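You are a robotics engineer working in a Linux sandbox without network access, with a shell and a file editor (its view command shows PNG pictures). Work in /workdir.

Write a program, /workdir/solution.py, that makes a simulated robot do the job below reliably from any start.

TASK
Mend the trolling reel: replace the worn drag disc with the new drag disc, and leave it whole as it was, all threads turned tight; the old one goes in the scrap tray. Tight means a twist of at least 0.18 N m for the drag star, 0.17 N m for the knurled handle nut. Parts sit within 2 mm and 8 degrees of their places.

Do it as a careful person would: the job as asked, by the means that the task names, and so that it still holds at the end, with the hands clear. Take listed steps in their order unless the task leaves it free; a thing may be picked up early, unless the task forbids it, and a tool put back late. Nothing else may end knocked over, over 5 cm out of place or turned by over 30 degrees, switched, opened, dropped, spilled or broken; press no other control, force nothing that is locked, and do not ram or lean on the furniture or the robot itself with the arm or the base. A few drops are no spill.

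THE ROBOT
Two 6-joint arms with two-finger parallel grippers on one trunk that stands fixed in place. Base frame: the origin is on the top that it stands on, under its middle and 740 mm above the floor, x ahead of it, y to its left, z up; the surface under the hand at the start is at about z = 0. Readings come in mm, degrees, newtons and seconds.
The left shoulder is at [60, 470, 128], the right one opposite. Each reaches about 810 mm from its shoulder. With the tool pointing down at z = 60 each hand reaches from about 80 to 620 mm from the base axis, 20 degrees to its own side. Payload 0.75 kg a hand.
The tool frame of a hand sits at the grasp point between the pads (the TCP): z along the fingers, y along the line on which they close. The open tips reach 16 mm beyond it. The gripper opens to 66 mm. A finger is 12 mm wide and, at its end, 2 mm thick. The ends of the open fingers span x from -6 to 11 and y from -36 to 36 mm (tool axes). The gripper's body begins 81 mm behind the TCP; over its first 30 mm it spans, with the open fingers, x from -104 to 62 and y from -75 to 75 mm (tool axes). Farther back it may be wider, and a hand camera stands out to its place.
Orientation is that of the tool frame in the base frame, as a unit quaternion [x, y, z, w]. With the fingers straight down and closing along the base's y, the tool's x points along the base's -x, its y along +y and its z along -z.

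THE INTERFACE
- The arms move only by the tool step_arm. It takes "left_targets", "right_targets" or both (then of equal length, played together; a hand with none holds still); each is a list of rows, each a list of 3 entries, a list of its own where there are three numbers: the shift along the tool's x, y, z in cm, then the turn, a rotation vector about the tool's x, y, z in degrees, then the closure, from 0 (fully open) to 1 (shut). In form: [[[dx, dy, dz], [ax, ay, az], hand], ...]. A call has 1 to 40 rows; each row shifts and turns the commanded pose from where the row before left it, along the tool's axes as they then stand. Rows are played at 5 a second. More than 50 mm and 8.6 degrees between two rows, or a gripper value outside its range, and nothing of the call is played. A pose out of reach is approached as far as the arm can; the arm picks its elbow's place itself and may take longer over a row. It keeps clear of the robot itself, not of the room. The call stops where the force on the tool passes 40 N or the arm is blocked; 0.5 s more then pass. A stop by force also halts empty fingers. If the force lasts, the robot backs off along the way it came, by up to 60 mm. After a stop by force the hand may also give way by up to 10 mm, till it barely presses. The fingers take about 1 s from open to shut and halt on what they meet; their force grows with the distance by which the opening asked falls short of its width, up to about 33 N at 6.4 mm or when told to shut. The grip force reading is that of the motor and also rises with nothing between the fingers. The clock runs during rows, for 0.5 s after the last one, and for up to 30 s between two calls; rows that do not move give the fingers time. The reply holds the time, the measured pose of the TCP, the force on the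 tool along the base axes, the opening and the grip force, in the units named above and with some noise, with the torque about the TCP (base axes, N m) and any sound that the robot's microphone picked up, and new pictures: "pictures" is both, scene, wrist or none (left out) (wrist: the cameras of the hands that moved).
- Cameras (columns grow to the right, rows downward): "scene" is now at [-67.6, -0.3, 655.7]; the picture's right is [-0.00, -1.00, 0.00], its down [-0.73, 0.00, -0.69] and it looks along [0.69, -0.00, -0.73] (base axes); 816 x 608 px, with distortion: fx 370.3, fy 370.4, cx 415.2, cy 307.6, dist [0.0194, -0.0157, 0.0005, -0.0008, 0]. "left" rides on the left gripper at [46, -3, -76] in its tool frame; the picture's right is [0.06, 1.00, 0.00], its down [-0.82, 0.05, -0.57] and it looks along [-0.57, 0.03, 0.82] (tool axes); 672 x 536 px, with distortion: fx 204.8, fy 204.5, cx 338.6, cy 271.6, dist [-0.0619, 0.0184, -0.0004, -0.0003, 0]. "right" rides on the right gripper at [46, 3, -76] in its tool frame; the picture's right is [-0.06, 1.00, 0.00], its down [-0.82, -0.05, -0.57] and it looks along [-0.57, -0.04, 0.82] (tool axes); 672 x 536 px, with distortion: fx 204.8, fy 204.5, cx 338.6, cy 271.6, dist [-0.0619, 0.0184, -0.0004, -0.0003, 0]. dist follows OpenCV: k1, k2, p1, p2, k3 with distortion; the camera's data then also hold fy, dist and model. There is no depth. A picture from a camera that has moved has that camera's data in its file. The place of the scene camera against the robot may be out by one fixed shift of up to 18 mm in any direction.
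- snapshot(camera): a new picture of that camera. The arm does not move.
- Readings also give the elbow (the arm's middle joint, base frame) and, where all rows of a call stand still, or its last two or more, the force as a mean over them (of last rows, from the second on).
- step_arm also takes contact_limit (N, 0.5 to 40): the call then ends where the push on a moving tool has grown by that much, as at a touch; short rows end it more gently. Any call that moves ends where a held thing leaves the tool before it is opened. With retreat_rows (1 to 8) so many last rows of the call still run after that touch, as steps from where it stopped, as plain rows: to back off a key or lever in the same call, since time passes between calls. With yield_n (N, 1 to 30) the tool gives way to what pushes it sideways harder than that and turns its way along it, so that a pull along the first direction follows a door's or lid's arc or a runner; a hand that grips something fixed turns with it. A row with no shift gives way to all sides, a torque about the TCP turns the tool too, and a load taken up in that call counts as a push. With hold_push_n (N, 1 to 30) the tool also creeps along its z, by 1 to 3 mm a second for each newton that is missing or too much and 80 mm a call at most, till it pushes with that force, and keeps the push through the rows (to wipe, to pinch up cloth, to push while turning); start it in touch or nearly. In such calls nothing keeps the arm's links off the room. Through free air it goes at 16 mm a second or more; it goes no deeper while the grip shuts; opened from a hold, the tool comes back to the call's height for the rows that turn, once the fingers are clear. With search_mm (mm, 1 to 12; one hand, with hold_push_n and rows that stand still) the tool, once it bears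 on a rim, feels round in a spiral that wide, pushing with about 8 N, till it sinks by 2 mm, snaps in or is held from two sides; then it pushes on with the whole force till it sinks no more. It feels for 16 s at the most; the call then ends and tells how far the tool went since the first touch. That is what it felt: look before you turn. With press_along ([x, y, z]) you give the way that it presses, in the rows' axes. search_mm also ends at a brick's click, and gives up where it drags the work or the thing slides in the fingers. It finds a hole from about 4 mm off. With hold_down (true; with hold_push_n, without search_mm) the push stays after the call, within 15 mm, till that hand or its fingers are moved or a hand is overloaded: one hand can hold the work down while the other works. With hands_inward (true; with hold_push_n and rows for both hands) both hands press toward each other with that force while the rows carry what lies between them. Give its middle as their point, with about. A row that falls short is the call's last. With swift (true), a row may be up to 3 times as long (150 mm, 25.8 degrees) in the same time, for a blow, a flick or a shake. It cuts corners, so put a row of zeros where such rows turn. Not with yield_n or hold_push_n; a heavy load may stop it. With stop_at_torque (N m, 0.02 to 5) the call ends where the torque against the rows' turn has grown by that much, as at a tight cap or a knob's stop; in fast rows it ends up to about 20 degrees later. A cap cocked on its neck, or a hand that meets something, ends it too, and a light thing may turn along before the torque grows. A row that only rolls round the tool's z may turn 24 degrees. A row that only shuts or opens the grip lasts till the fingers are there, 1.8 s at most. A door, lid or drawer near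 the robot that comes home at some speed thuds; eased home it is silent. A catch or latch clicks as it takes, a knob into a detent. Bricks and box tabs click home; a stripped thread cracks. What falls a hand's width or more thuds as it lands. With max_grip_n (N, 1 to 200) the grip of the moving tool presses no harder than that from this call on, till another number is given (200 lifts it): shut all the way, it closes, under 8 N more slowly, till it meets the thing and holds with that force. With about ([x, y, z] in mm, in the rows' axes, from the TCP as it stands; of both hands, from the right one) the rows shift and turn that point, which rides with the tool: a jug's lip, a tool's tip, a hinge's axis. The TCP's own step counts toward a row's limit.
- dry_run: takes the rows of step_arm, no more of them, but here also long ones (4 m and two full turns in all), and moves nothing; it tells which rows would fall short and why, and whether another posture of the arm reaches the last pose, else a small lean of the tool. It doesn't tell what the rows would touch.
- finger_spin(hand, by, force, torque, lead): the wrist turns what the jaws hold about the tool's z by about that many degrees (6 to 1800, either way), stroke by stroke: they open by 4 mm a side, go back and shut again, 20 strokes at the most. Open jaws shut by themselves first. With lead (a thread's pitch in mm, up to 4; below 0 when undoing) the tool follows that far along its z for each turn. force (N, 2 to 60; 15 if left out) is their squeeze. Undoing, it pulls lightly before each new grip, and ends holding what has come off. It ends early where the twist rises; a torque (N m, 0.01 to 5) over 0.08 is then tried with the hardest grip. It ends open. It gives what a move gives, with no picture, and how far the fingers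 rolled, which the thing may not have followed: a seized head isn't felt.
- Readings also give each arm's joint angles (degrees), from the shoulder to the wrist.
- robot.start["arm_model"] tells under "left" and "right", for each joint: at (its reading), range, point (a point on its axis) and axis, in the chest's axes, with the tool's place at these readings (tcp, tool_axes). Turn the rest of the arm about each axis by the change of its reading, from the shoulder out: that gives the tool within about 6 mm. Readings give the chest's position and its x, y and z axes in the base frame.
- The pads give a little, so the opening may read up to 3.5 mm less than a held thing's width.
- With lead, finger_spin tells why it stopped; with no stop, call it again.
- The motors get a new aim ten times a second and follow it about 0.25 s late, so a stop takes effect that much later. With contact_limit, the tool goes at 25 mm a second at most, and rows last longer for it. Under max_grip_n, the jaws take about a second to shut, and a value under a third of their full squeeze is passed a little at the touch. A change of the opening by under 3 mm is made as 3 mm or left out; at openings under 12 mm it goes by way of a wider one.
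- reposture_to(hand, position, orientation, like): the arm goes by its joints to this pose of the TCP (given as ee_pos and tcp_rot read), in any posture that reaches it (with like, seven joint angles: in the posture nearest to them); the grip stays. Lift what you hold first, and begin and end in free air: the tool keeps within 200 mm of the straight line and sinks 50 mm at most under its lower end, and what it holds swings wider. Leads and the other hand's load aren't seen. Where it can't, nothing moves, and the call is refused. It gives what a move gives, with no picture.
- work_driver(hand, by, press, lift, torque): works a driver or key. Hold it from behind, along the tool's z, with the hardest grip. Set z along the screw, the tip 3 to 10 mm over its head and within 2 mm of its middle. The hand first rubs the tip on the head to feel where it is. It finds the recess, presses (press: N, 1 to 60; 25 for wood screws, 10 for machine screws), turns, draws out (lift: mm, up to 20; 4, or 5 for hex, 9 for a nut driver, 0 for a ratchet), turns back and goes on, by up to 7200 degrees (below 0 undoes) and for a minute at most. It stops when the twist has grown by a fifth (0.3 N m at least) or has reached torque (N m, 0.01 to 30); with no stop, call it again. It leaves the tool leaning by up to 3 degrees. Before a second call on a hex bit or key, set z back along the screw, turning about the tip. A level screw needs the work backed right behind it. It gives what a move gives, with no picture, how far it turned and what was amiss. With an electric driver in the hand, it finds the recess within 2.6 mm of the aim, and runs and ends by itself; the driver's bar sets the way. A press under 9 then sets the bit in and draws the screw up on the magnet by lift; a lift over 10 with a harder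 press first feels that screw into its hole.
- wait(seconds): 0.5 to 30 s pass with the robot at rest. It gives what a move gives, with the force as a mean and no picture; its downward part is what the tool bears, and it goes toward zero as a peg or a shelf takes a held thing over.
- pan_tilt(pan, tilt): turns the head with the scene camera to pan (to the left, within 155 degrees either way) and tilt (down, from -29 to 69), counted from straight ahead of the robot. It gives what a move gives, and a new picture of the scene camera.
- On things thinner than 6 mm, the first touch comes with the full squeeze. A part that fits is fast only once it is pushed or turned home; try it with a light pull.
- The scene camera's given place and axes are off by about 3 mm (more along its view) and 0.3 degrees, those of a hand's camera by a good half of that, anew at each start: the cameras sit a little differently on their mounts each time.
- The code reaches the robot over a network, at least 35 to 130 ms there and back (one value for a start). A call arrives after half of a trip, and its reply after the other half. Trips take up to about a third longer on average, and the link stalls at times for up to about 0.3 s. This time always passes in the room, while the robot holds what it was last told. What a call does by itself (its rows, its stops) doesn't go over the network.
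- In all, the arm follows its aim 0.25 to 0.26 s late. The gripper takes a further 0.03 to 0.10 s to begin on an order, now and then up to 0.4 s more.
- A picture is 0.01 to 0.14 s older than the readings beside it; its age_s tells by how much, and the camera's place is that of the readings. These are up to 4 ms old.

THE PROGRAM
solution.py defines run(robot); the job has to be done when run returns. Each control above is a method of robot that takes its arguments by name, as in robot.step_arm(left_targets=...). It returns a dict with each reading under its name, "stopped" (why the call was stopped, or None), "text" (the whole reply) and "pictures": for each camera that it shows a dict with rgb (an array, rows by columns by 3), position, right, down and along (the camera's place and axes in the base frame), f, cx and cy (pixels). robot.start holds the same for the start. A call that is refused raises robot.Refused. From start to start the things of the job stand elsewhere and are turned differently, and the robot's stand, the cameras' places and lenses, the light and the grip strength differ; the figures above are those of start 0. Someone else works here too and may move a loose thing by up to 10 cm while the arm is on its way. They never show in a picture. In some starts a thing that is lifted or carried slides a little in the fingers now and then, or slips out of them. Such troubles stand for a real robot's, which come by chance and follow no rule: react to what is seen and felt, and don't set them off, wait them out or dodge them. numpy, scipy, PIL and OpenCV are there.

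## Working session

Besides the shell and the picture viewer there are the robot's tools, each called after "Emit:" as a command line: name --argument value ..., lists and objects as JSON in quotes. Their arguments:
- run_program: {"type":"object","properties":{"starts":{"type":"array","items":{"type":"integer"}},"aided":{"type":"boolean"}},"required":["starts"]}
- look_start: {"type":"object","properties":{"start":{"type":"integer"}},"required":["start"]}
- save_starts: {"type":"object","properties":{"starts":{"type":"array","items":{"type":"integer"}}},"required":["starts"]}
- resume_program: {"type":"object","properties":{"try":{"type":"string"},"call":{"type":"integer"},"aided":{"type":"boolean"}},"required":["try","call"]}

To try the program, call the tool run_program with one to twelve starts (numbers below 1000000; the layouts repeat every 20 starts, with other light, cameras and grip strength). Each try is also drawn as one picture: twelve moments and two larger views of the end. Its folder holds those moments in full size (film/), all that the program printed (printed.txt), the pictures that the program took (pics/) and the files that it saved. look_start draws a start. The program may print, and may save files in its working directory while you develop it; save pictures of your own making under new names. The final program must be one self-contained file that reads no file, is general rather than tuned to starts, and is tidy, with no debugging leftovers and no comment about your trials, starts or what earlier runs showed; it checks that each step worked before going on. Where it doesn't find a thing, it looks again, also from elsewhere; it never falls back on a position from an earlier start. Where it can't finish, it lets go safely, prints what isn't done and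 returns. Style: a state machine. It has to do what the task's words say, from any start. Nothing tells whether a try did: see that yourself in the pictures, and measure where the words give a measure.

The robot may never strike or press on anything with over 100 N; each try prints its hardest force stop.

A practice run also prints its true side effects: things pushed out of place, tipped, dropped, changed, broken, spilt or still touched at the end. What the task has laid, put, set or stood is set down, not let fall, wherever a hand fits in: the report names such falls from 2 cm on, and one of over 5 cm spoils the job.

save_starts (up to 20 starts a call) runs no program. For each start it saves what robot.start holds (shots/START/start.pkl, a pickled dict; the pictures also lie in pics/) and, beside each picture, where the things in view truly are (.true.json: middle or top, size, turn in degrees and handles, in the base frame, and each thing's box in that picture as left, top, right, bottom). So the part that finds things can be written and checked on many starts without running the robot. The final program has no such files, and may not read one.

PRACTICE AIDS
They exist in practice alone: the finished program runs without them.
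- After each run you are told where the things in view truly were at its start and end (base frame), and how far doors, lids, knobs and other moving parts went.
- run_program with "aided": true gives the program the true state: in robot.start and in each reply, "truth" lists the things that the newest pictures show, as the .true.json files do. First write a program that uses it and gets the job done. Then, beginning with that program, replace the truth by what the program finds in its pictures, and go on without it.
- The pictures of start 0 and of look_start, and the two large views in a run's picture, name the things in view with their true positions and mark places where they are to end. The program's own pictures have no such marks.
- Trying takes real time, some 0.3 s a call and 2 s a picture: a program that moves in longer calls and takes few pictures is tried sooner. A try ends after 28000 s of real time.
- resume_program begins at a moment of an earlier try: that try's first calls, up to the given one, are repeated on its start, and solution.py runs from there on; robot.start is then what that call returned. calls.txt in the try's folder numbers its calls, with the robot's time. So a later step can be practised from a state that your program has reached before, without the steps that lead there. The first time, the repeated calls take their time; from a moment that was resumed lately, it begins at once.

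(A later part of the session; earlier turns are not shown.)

```bash
cd /workdir; R=$(ls -d runs/* | tail -1); tail -n +18 $R/log.txt | sed -e 's/ sd \[.*//' | tr -s ' ' | cut -c1-200; tail -2 $R/calls.txt
```

```text
 look nut hover FAILED
 look nut near innov [ 0.06 0. -0.04] [-0.01 -0.04 0.12]
nut at t 30.3 err [0.23 0.25 0.01] tilt [ 0.07 -0.07] yaw -189.9 w 36.0 f [ 3. -4. 1.9] tw 0.01 
nut shut t 31.5 err [-0.85 0.39 -0.26] tilt [-0.08 0.11] yaw -189.9 w 23.8 f [0. 0.03 0.25] tw 0.06 
roll 0 t 35.0 err [-0.11 0.95 0.64] tilt [0.03 0.14] yaw 109.0 w 23.4 f [ 2.2 -1.4 -0.2] tw 0.12 
 truth knurled handle nut [300.0, 200.0, 161.0] [25.0, 25.0, 16.0] yaw -149.0 tilt 0 [153.0, 169.0]
roll 1 t 46.2 err [0.08 0.11 1.54] tilt [0.19 0.14] yaw 109.1 w 23.4 f [-0.9 1.2 1.2] tw 0.13 
 truth knurled handle nut [300.0, 200.0, 162.0] [25.0, 25.0, 16.0] yaw 150.0 tilt 0 [154.0, 170.0]
roll 2 t 57.3 err [-0.27 0.74 1.86] tilt [0.02 0.15] yaw 109.4 w 23.8 f [ 0.7 0.7 -3.4] tw 0.15 
 truth knurled handle nut [300.0, 200.0, 163.0] [25.0, 25.0, 16.0] yaw 89.0 tilt 0 [154.0, 171.0]
roll 3 t 68.5 err [ 0.12 -0.18 1.44] tilt [-0.04 -0.18] yaw 109.1 w 23.4 f [-0.4 -0.3 2.6] tw 0.10 
 truth knurled handle nut [300.0, 200.0, 163.0] [25.0, 25.0, 16.0] yaw 32.0 tilt 0 [155.0, 172.0]
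roll 4 t 79.6 err [-0.14 0.8 1.27] tilt [-0.04 0.21] yaw 109.1 w 23.4 f [-0.6 2.6 -2.3] tw 0.13 
 truth knurled handle nut [300.0, 200.0, 164.0] [25.0, 25.0, 16.0] yaw -29.0 tilt 0 [156.0, 172.0]
roll 5 t 91.0 err [ 0.37 -0.44 1.21] tilt [-0.16 -0.08] yaw 109.5 w 23.8 f [-1.4 2.2 1.2] tw 0.12 
 truth knurled handle nut [300.0, 200.0, 165.0] [25.0, 25.0, 16.0] yaw -90.0 tilt 0 [157.0, 173.0]
roll 6 t 102.1 err [ 0.2 -0.29 1.33] tilt [0.18 0.02] yaw 108.7 w 23.4 f [ 3.2 -1.7 -1.4] tw 0.11 
pull t 103.2 err [ 0.18 -0.37 1.54] tilt [-0.01 -0.09] yaw 108.8 w 23.4 f [ -4.95 3.38 -17.07] tw -0.10 
 truth knurled handle nut [300.0, 200.0, 166.0] [25.0, 25.0, 16.0] yaw -148.0 tilt 0 [158.0, 174.0]
roll 7 t 116.1 err [0.15 0.69 0.48] tilt [-0.25 0.25] yaw 110.0 w 23.4 f [-1.9 0.8 1.2] tw 0.06 
pull t 117.3 err [0.4 0.6 6.22] tilt [ 0.02 -0.02] yaw 110.2 w 23.4 f [ 0.33 -0.5 -4.87] tw -0.13 
pull2 t 118.5 err [0.36 0.42 8.93] tilt [ 0.06 -0.02] yaw 110.0 w 23.4 f [-0.42 -0.23 -6.48] tw -0.14 
lifted t 119.7 p [300.39 199.96 202.68] tilt [-0.11 0.15] yaw 109.9 w 23.4 f [ 0.7 0.9 -5.7] tw 0.12 
 look nut up FAILED
 truth knurled handle nut [301.0, 200.0, 192.0] [25.0, 25.0, 16.0] yaw 151.0 tilt 1 [183.0, 200.0]
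 look nut up0 innov [0.1 0.05 0.41] [-0.01 -0.06 -0.08]
 look nut over innov [ 1.41 -3.48 9.57] [1.6 0.79 0.19]
above t 130.9 err [-1.35 1.03 11.26] tilt [ 0.08 -0.33] yaw 0.4 w 23.4 f [ 3.2 -1.9 1.5] tw -0.05 
touch t 132.9 err [-1.13 1.22 0.6 ] tilt [-0.12 -0.07] yaw 0.3 w 23.4 f [-1.1 -1.3 -1.4] tw -0.06 stopped in row 7 (left hand): the force on the tool changed by as much as was asked; the commanded pos
 text: ["left joints allow a turn about the tool's z of: [200.0, -140.0]", "stopped in row 7 (left hand): the force on the tool changed by as much as was asked; the commanded pose now lies on the row'
open t 134.1 err [-1.35 0.88 0.69] tilt [-0.13 -0.19] yaw 0.3 w 40.6 f [-1.06 -0.2 -0.76] tw -0.04 
 truth knurled handle nut [256.0, 359.0, 8.0] [25.0, 25.0, 16.0] yaw 41.0 tilt 0 [0.0, 16.0]
left t 135.1 err [-0.47 0.26 -1.1 ] tilt [-0.23 0.03] yaw -0.0 w 40.6 f [ 0.4 1.6 -6.2] tw 0.07 
bias change [-0.07 0.19 0.06 0.1 -0.05 -0.16]
CKPT nut call 87
 look crank hover innov [0.18 0.07 0.12] [ 0.02 0.05 -0.09]
 look crank near innov [ 0.28 -0.43 -0.17] [-0. 0.24 -0.14]
crank at t 149.1 err [-0.3 -0.07 -0.34] tilt [-0.08 -0.07] yaw -90.1 w 34.6 f [ 0.7 -0.3 2.6] tw -0.09 
crank shut t 150.4 err [-0.09 -0.06 -0.54] tilt [ 0.02 -0.09] yaw -90.1 w 17.8 f [ 1.79 -2.15 5.05] tw -0.14 
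lifted t 152.1 p [299.68 199.98 197.77] tilt [-0.21 0.22] yaw -89.9 w 17.8 f [ 0.1 0.6 -6.3] tw 0.13 
 look crank up innov [ 0.42 -0.64 -0.26] [ 0.18 0.12 -0.08]
 truth crank handle [300.0, 200.0, 196.0] [120.0, 19.0, 30.0] yaw -90.0 tilt 1 [181.0, 212.0]
 look crank up0 innov [ 0.55 -0.38 -0.12] [ 0.06 0.22 -0.08]
 look crank over FAILED
above t 158.8 err [-0.97 -1.62 11.66] tilt [ 0.53 -0.19] yaw -90.1 w 17.8 f [ 0.7 -0.2 3.9] tw -0.08 
touch t 160.7 err [ 0.41 -1.54 1.76] tilt [ 0.76 -0.16] yaw -90.0 w 17.8 f [-1.1 0.7 -0.8] tw 0.04 stopped in row 7 (left hand): the force on the tool changed by as much as was asked; the commanded po
 text: ["left joints allow a turn about the tool's z of: [100.0, -250.0]", "stopped in row 7 (left hand): the force on the tool changed by as much as was asked; the commanded pose now lies on the row'
open t 162.1 err [ 0.23 -1.74 1.81] tilt [ 0.72 -0.24] yaw -90.0 w 39.9 f [-0.07 -0.29 -0.68] tw 0.01 
 truth crank handle [397.0, 396.0, 15.0] [120.0, 19.0, 30.0] yaw -90.0 tilt 0 [0.0, 30.0]
left t 163.2 err [-0.91 0.39 -2.48] tilt [-0.54 0.06] yaw -89.8 w 39.9 f [-2.2 -0.4 -6. ] tw -0.17 
bias change [-0.05 0.39 -0.02 0.05 0.14 0.1 ]
CKPT crank call 114
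 look star hover innov [ 0.5 0.59 -0.07] [-0.37 0.14 0.18]
 look star near innov [ 0.09 0.15 -0.32] [-0.02 0.08 0.09]
star at t 181.2 err [0.78 0.37 0.54] tilt [0.32 0.02] yaw -210.0 w 66.0 f [0.5 2. 1.5] tw 0.12 
star shut t 182.9 err [-2. 1.43 -0.03] tilt [-0.22 0.59] yaw -210.0 w 39.6 f [-2.78 3.86 2.89] tw 0.05 
roll 0 t 186.4 err [0.45 3.06 1.01] tilt [-0.14 0.74] yaw 89.6 w 39.3 f [-1.1 2.4 6.3] tw 0.14 
 truth drag star [300.0, 200.0, 139.0] [57.0, 50.0, 9.0] yaw -150.0 tilt 0 [135.0, 144.0]
roll 1 t 197.2 err [0.42 3.09 2.27] tilt [-0.16 0.41] yaw 89.6 w 38.9 f [-2.2 2.7 -0.3] tw 0.14 
 truth drag star [300.0, 200.0, 140.0] [57.0, 50.0, 9.0] yaw 150.0 tilt 0 [136.0, 145.0]
roll 2 t 212.1 err [0.66 3.12 0.79] tilt [-0.23 0.63] yaw 89.5 w 39.6 f [-0.3 3.2 5.6] tw 0.17 
 truth drag star [300.0, 200.0, 141.0] [57.0, 50.0, 9.0] yaw 89.0 tilt 0 [136.0, 145.0]
roll 3 t 227.4 err [0.69 2.79 4.53] tilt [-0.25 0.4 ] yaw 89.5 w 38.6 f [ 0.1 0.7 -0.2] tw 0.11 
pull t 228.6 err [0.16 3.38 8.1 ] tilt [-0.32 0.25] yaw 89.5 w 38.6 f [-0.8 -0.47 -6.41] tw -0.09 
pull2 t 229.7 err [ 0.15 3.22 11.89] tilt [-0.31 0.17] yaw 89.5 w 38.6 f [-0.32 0.28 -6.36] tw 0.08 
lifted t 231.3 p [300.23 201.13 199.86] tilt [-0.3 0.2] yaw 89.4 w 38.6 f [ 0.7 1. -5.3] tw 0.12 
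 look star up innov [ 0.38 -0.15 0.31] [0.05 0.01 0.05]
 truth drag star [300.0, 198.0, 185.0] [57.0, 50.0, 9.0] yaw 29.0 tilt 1 [180.0, 190.0]
 look star up0 innov [-0.59 0.36 0.05] [-0.04 -0.17 -0.06]
 look star over innov [-0.25 0.73 0.17] [-0.15 0.14 -0. ]
above t 239.8 err [-1.8 -0.03 11.25] tilt [-0.15 -0.2 ] yaw -0.1 w 38.6 f [ 1.7 -1.7 2.3] tw -0.02 
touch t 241.6 err [-1.49 0.02 3.12] tilt [ 0.11 -0.23] yaw 0.5 w 38.6 f [ 1.2 -1.6 1.2] tw -0.03 stopped in row 6 (left hand): the force on the tool changed by as much as was asked; the commanded pose
 text: ["left joints allow a turn about the tool's z of: [190.0, -150.0]", "stopped in row 6 (left hand): the force on the tool changed by as much as was asked; the commanded pose now lies on the row'
open t 243.0 err [-1.1 -0.3 3.04] tilt [ 0.29 -0.34] yaw 0.5 w 66.0 f [ 3.24 -1.66 -0.11] tw -0.04 
 truth drag star [318.0, 368.0, 5.0] [57.0, 50.0, 9.0] yaw -60.0 tilt 0 [0.0, 9.0]
left t 244.0 err [-0.94 0.77 -1.82] tilt [-0.32 0.06] yaw 0.1 w 66.0 f [-1.7 -0.7 -6.4] tw -0.15 
bias change [-0.11 0.22 0.14 0.07 -0.06 -0.07]
CKPT star call 162
 look end innov [-0.51 0.02 -0.24] [ 0.04 -0.1 -0.05]
 truth new drag disc [262.0, 64.0, 19.0] [38.0, 36.0, 6.0] yaw -88.0 tilt 0 [16.0, 22.0]
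 truth drag spring stack [300.0, 200.0, 118.0] [24.0, 23.0, 8.0] yaw -90.0 tilt 0 [114.0, 122.0]
 truth crank handle [397.0, 396.0, 15.0] [120.0, 19.0, 30.0] yaw -90.0 tilt 0 [0.0, 30.0]
 truth gear cover [300.0, 200.0, 99.0] [54.0, 53.0, 22.0] yaw -90.0 tilt 0 [88.0, 110.0]
 truth drag star [318.0, 368.0, 5.0] [57.0, 50.0, 9.0] yaw -60.0 tilt 0 [0.0, 9.0]
 truth knurled handle nut [256.0, 359.0, 8.0] [25.0, 25.0, 16.0] yaw 41.0 tilt 0 [0.0, 16.0]
 truth scrap tray None [98.0, 98.0] yaw -106.0 tilt None None
 truth white stand [262.0, 64.0, 8.0] [48.0, 48.0, 16.0] yaw -88.0 tilt 0 [0.0, 16.0]
 truth leaflet [613.0, 183.0, 133.0] [420.0, 193.0, 265.0] yaw -98.0 tilt 0 [0.0, 265.0]
 truth scrap tray [372.0, -72.0, 11.0] [110.0, 110.0, 22.0] yaw -106.0 tilt 0 [0.0, 22.0]
163 248.1 s step_arm
164 248.2 s snapshot
```

```bash
cd /workdir && ls && wc -l src/* && cat src/a_head.py src/b_arm.py
```

```text
an1.py
an2.py
an3.py
an4.py
base.py
cam.py
e1.py
e2.py
fit0.pkl
fit0.py
kin.py
mont.py
pics
runs
sh.py
shots
solution.py
src
start0
v
v_layouts.txt
   44 src/a_head.py
  327 src/b_arm.py
  200 src/c_vision.py
   24 src/x1.py
   20 src/x2.py
   41 src/x3.py
   68 src/x_common.py
  724 total
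import cv2
import numpy as np
from scipy.spatial.transform import Rotation

DOWN = np.diag([-1.0, 1.0, -1.0])
UP = np.array([0.0, 0.0, 1.0])
TIP = 16.0
FULL_OPENING = 66.0


class Trouble(Exception):
    """A step did not work and cannot be put right."""


def turn(vector):
    return Rotation.from_rotvec(vector, degrees=True).as_matrix()


def angles(matrix):
    return Rotation.from_matrix(matrix).as_rotvec(degrees=True)


def about_z(degrees):
    return turn([0.0, 0.0, degrees])


def wrap(degrees, period=360.0):
    return (degrees + period / 2) % period - period / 2


def yaw_of(hand):
    """Turn of a hand about the vertical, counted from DOWN."""
    return float(np.degrees(np.arctan2(-hand[0, 1], hand[1, 1])))


def square_up(matrix):
    u, _, v = np.linalg.svd(matrix)
    return u @ v


def length(vector):
    return float(np.linalg.norm(vector))


# ---------------------------------------------------------------- the arm

JOINTS = [0, 1, 3, 4, 5, 6]


class Chain:
    """The arm's nominal geometry."""

    def __init__(self, start, side):
        model = start["arm_model"][side]
        chest = np.array(start["chest position"])
        chest[:2] = np.where(abs(chest[:2]) < 1, 0, chest[:2])
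        self.home = np.array(model["at"])[JOINTS]
        self.limits = np.array(model["range"])[JOINTS]
        self.points = np.array(model["point"])[JOINTS] + chest
        axes = np.array(model["axis"])[JOINTS]
        self.axes = axes / np.linalg.norm(axes, axis=1)[:, None]
        self.tcp = np.array(model["tcp"]) + chest
        self.tool = square_up(np.array(model["tool_axes"]).T)

    def links(self, q):
        turns = turn(self.axes * (q - self.home)[:, None])
        rot, shift = np.eye(3), np.zeros(3)
        points, axes = np.empty((6, 3)), np.empty((6, 3))
        for i in range(6):
            points[i], axes[i] = rot @ self.points[i] + shift, rot @ self.axes[i]
            rot = rot @ turns[i]
            shift = points[i] - rot @ self.points[i]
        return rot @ self.tcp + shift, rot @ self.tool, points, axes

    def pose(self, q):
        return self.links(q)[:2]

    def jacobian(self, q):
        p, _, points, axes = self.links(q)
        return np.vstack([np.cross(axes, p - points).T * np.pi / 180, axes.T])

    def weight(self, q):
        """Gravity's torque on shoulder and elbow, about a usual value."""
        p, _, points, axes = self.links(q)
        middles = np.array([0.35 * points[1] + 0.65 * points[2], (points[2] + points[4]) / 2, (points[4] + p) / 2])
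        loads = np.outer([7.8e-3, 7.4e-3, 7.1e-3], -UP)
        return np.array([np.cross(middles - points[1], loads).sum(0) @ axes[1] - 5.5,
                         np.cross(middles[1:] - points[2], loads[1:]).sum(0) @ axes[2] - 3.4])

    def solve(self, p, rot, q, pose=None):
        """Joint angles near q that give the pose, or None."""
        q = np.array(q, float)
        for _ in range(40):
            p_now, rot_now = (pose or self.pose)(q)
            error = np.r_[p - p_now, angles(rot @ rot_now.T)]
            if abs(error).max() < 0.01:
                return q
            step = np.linalg.lstsq(self.jacobian(q), error, rcond=1e-6)[0]
            q += step * min(1.0, 15.0 / abs(step).max())
        return None


class Calibration:
    """Where hand and camera truly are for given joint readings, learnt from views of the reel.

    Terms: turn and shift of the arm's foot, joint offsets, joint gains, sag of
    shoulder and elbow, and shift and turn of the camera on its mount.
    """

    SPREAD = np.r_[0.8, 0.8, 1.5, 12, 12, 3, 2.5, 1.0, 1.0, 2.5, 2.5, 3.0, [0.4] * 6, 0.15, 0.2, [1.8] * 3, [0.2] * 3]
    UNMODELLED = np.array([0.3, 0.3, 0.4, 0.08, 0.08, 0.06])

    def __init__(self, chain, mount):
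        self.chain, self.mount = chain, mount
        self.terms = np.zeros(len(self.SPREAD))
        self.prior, self.spread = self.terms.copy(), self.SPREAD.copy()
        self.views = []
        self.anchors, self.weights = np.zeros((0, 3)), np.zeros((0, 6))

    def _hand(self, q, x):
        true_q = q + x[6:12] + x[12:18] * (q - self.chain.home) / 57.3
        true_q[1:3] += x[18:20] * self.chain.weight(q)
        p, rot = self.chain.pose(true_q)
        foot, lean = self.chain.points[0], turn(x[:3])
        return foot + x[3:6] + lean @ (p - foot), lean @ rot

    def mounted(self, x=None):
        x = self.terms if x is None else x
        return self.mount[0] + x[20:23], turn(x[23:26]) @ self.mount[1]

    def _kernel(self, a, b):
        return np.exp(-((a[:, None] - b[None]) ** 2).sum(-1) / (2 * 90.0 ** 2))

    def hand(self, q):
        p, rot = self._hand(q, self.terms)
        rest = self._kernel(p[None], self.anchors)[0] @ self.weights
        return p + rest[:3], turn(rest[3:]) @ rot

    def camera(self, q):
        p, rot = self.hand(q)
        offset, tilt = self.mounted()
        return p + rot @ offset, rot @ tilt

    def _miss(self, view, x):
        q, seen_p, seen_rot, _ = view
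        p, rot = self._hand(q, x)
        offset, tilt = self.mounted(x)
        hand_rot = seen_rot @ tilt.T
        return np.r_[seen_p - hand_rot @ offset - p, angles(hand_rot @ rot.T)]

    def add(self, q, seen_p, seen_rot, covariance):
        """Take in a camera pose; covariance is that of the hand's shift and turn."""
        twins = [i for i, v in enumerate(self.views) if abs(v[0] - q).max() < 4]
        if len(twins) > 1:
            del self.views[twins[0]]
        self.views = self.views[-45:] + [(q.copy(), seen_p, seen_rot, covariance)]
        n = len(self.views)
        self.anchors = np.array([self._hand(v[0], self.terms)[0] for v in self.views])
        field = np.kron(self._kernel(self.anchors, self.anchors), np.diag(self.UNMODELLED ** 2))
        trust = np.ones(n)
        for _ in range(2 if n < 4 else 1):
            miss = np.concatenate([self._miss(v, self.terms) for v in self.views])
            slope = np.vstack([self._slope(v) for v in self.views])
            gap = miss + slope @ (self.terms - self.prior)
            for _ in range(4):
                total = field + (slope * self.spread ** 2) @ slope.T
                for i, v in enumerate(self.views):
                    total[6 * i:6 * i + 6, 6 * i:6 * i + 6] += v[3] / trust[i]
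                alpha = np.linalg.solve(total, gap)
                rest = alpha.reshape(n, 6)
                scores = np.array([a @ v[3] @ a / t ** 2 for a, v, t in zip(rest, self.views, trust)])
                trust = np.minimum(1.0, 10.0 / np.maximum(scores, 1e-6))
            self.terms = self.prior + self.spread ** 2 * (slope.T @ alpha)
        self.weights = alpha.reshape(n, 6) * self.UNMODELLED ** 2

    def _slope(self, view):
        q = view[0]
        p, rot = self._hand(q, self.terms)
        jac = self.chain.jacobian(q + self.terms[6:12])
        lever = lambda arm: np.cross(np.eye(3), arm).T * np.pi / 180
        zero, one = np.zeros((3, 3)), np.eye(3)
        offset = rot @ self.mounted()[0]
        return np.hstack([np.vstack([lever(p - self.chain.points[0]), one]), np.vstack([one, zero]),
                          jac, jac * (q - self.chain.home) / 57.3, jac[:, 1:3] * self.chain.weight(q),
                          np.vstack([rot, zero]), np.vstack([lever(-offset) @ rot, rot])])


class Friction:
    """Per joint: reading = command + bias + sag * load - slack * direction, learnt as the arm moves."""

    def __init__(self):
        self.x = np.array([[0, 0.22, 0], [0.45, 0.58, 0.2], [0, 0.47, 0], [0, 0.3, 0], [0, 0.2, 0], [0, 0.36, 0]])
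        self.cov = np.array([np.diag([0.3, 0.08, 0.06]) ** 2 for _ in range(6)])
        self.cov[[0, 3, 4, 5], 2, 2] = 0

    @staticmethod
    def _rows(load, direction):
        return np.c_[np.ones(6), -direction, [0, load[0], load[1], 0, 0, 0]]

    def lag(self, load, direction):
        return (self._rows(load, direction) * self.x).sum(1)

    def learn(self, load, direction, lag, moved):
        rows = self._rows(load, direction)
        for j in range(6):
            self.cov[j, 0, 0] += 0.03 ** 2
            surprise = lag[j] - rows[j] @ self.x[j]
            if moved[j] or surprise * direction[j] < 0:
                gain = self.cov[j] @ rows[j] / (rows[j] @ self.cov[j] @ rows[j] + 0.1 ** 2)
                self.x[j] += gain * surprise
                self.cov[j] -= np.outer(gain, rows[j] @ self.cov[j])
        self.x[:, 1] = np.clip(self.x[:, 1], 0.05, 1.2)

    def doubt(self):
        self.cov[:, 0, 0] += 0.4 ** 2


class Arm:
    """One arm, moved by true poses of its TCP."""

    def __init__(self, robot, side):
        self.robot, self.side = robot, side
        self.chain = Chain(robot.start, side)
        self.friction = Friction()
        self.closure = 1 - robot.start[side + "_gripper_width"] / FULL_OPENING
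        self.closure = min(1.0, max(0.0, self.closure))
        self.q = None
        self.read(robot.start)
        self.command = self.q.copy()
        self.heading = np.zeros(6)
        p, rot = self.chain.pose(self.q)
        picture = robot.start["pictures"].get(side) or robot.snapshot(camera=side)["pictures"][side]
        view = View(picture)
        self.calibration = Calibration(self.chain, (rot.T @ (view.p - p), rot.T @ view.rot))

    def read(self, reply):
        self.reply = reply
        rough = np.array(reply[self.side + "_joint angles"])[JOINTS]
        p, rot = self.chain.pose(rough)
        read_rot = Rotation.from_quat(reply[self.side + "_tcp_rot"]).as_matrix()
        error = np.r_[np.array(reply[self.side + "_ee_pos"]) - p, angles(read_rot @ rot.T), np.zeros(6)]
        scale = np.r_[[10.0] * 3, [20.0] * 3, [25.0] * 6]
        system = np.vstack([self.chain.jacobian(rough), np.eye(6)]) * scale[:, None]
        self.q = rough + np.linalg.lstsq(system, error * scale, rcond=None)[0]
        self.width = reply[self.side + "_gripper_width"]
        self.force = np.array(reply.get(self.side + "_mean force", reply[self.side + "_wrist_force"]))
        self.twist = float(np.array(reply[self.side + "_moment"]) @ read_rot[:, 2])

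    def pose(self):
        return self.calibration.hand(self.q)

    def joints_for(self, p, rot, near=None):
        q = self.chain.solve(np.asarray(p, float), rot, self.q if near is None else near, self.calibration.hand)
        if q is None or (q < self.chain.limits[:, 0] + 3).any() or (q > self.chain.limits[:, 1] - 3).any():
            return None
        return q

    def rebase(self):
        """After a call that moved the command by itself: take it to lie where the arm is."""
        self.heading = np.zeros(6)
        self.command = self.q - self.friction.lag(self.chain.weight(self.q), self.heading)
        self.friction.doubt()

    def play(self, commands, still=0, **options):
        """Run joint commands as rows of step_arm; tells whether all were run to the end."""
        rows = []
        for command in commands:
            (p0, rot0), (p1, rot1) = self.chain.pose(self.command), self.chain.pose(command)
            swing = angles(rot0.T @ rot1)
            n = int(max(1, np.ceil(length(p1 - p0) / 48), np.ceil(length(swing) / 8.4)))
            for i in range(n):
                shift = (rot0 @ turn(swing * i / n)).T @ (p1 - p0) / n
                rows.append([(shift / 10).tolist(), (swing / n).tolist(), self.closure])
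            self.command = command
        rows += [[[0, 0, 0], [0, 0, 0], self.closure]] * still
        while rows:
            batch, rows = rows[:40], rows[40:]
            extra = {k: v for k, v in options.items() if k != "pictures" or not rows}
            self.read(self.robot.step_arm(**{self.side + "_targets": batch}, **extra))
            if self.reply["stopped"] or any("out of reach" in key for key in self.reply):
                self.rebase()
                return False
        return True

    def line(self, points, speed=150.0, spin=40.0):
        """Joint angles, one set a row, along straight lines through poses given as (position, yaw or matrix)."""
        p0, rot0 = self.pose()
        q, path = self.q, []
        for p1, rot1 in points:
            p1 = np.asarray(p1, float)
            if np.isscalar(rot1):
                sweep, rot1 = rot1 - self.yaw(q), about_z(rot1) @ DOWN
            else:
                sweep = wrap(yaw_of(rot1) - yaw_of(rot0))
            lean = angles(rot0.T @ about_z(-sweep) @ rot1)
            n = int(max(1, np.ceil(length(p1 - p0) * 5 / speed), np.ceil((abs(sweep) + length(lean)) * 5 / spin)))
            for f in np.arange(1, n + 1) / n:
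                q = self.joints_for(p0 + f * (p1 - p0), about_z(f * sweep) @ rot0 @ turn(f * lean), q)
                if q is None:
                    return None
                path.append(q)
            p0, rot0 = p1, rot1
        return path

    def yaw(self, q=None):
        """The hand's yaw, not wrapped: it follows the wrist's roll through its whole range."""
        q = self.q if q is None else q
        _, _, points, axes = self.chain.links(q)
        reach = points[4] - points[0]
        rough = np.degrees(np.arctan2(reach[1], reach[0])) + q[5] * np.sign(axes[5, 2])
        return rough + wrap(yaw_of(self.calibration.hand(q)[1]) - rough)

    def follow(self, path, free=True, still=1, **options):
        before, last, commands = self.q, self.q, []
        for q in path:
            self.heading = np.where(abs(q - last) > 0.02, np.sign(q - last), self.heading * (last is not before))
            commands.append(q - self.friction.lag(self.chain.weight(q), self.heading))
            last = q
        heading = self.heading
        done = self.play(commands, still, **options)
        if done and free:
            recent = path[-4] if len(path) > 3 else before
            moved = ((self.q - recent) * heading > 0.12) & ((path[-1] - recent) * heading > 0)
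            self.friction.learn(self.chain.weight(self.q), heading, self.q - self.command, moved)
        return done

    def move(self, *points, speed=150.0, spin=40.0, **options):
        path = self.line(points, speed, spin)
        if path is None:
            raise Trouble("a pose is out of the %s arm's reach" % self.side)
        return self.follow(path, **options)

    def settle(self, p, yaw, within=0.35, tries=4, height=0.7):
        """Close in on a pose in free air; the last bit is made up by the waist and the wrist."""
        rot = about_z(yaw) @ DOWN if np.isscalar(yaw) else yaw
        for _ in range(tries):
            p_now, rot_now = self.pose()
            error = np.r_[p - p_now, angles(rot @ rot_now.T)]
            if length(error[:2]) < within and abs(error[2]) < height and length(error[3:5]) < 0.6 and abs(error[5]) < 1:
                return True
            scale = np.array([10, 10, 2.5 / height, 4, 4, 2])
            system = np.vstack([self.chain.jacobian(self.q) * scale[:, None], np.diag([0.5, 5, 4, 3, 0.5, 0.5])])
            step = np.linalg.lstsq(system, np.r_[error * scale, np.zeros(6)], rcond=None)[0]
            self.follow([self.q + np.where(abs(step) > 0.025, step, 0)])
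        return False

    def roll(self, degrees, rise=0.0, step=23.0, still=0, **options):
        """Turn the hand about its own axis (above zero: anticlockwise from above) while it rises."""
        n = int(max(1, np.ceil(abs(degrees) / step)))
        rows = [[[0, 0, -rise / n / 10], [0, 0, -degrees / n], self.closure]] * n
        rows += [[[0, 0, 0], [0, 0, 0], self.closure]] * still
        p, rot = self.chain.pose(self.command)
        near = self.command + np.r_[np.zeros(5), degrees * np.sign(self.chain.links(self.q)[3][5, 2])]
        self.command = self.chain.solve(p - rot[:, 2] * rise, rot @ about_z(-degrees), near)
        self.read(self.robot.step_arm(**{self.side + "_targets": rows}, **options))
        if self.reply["stopped"] or any("out of reach" in key for key in self.reply):
            self.rebase()
            return False
        return True

    def set_opening(self, width, **options):
        self.closure = float(np.clip(1 - width / FULL_OPENING, 0, 1))
        self.play([], still=2, **options)

    def picture(self):
        reply = self.robot.snapshot(camera=self.side)
        view = View(reply["pictures"][self.side])
        view.p, view.rot = self.calibration.camera(self.q)
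        return view
```

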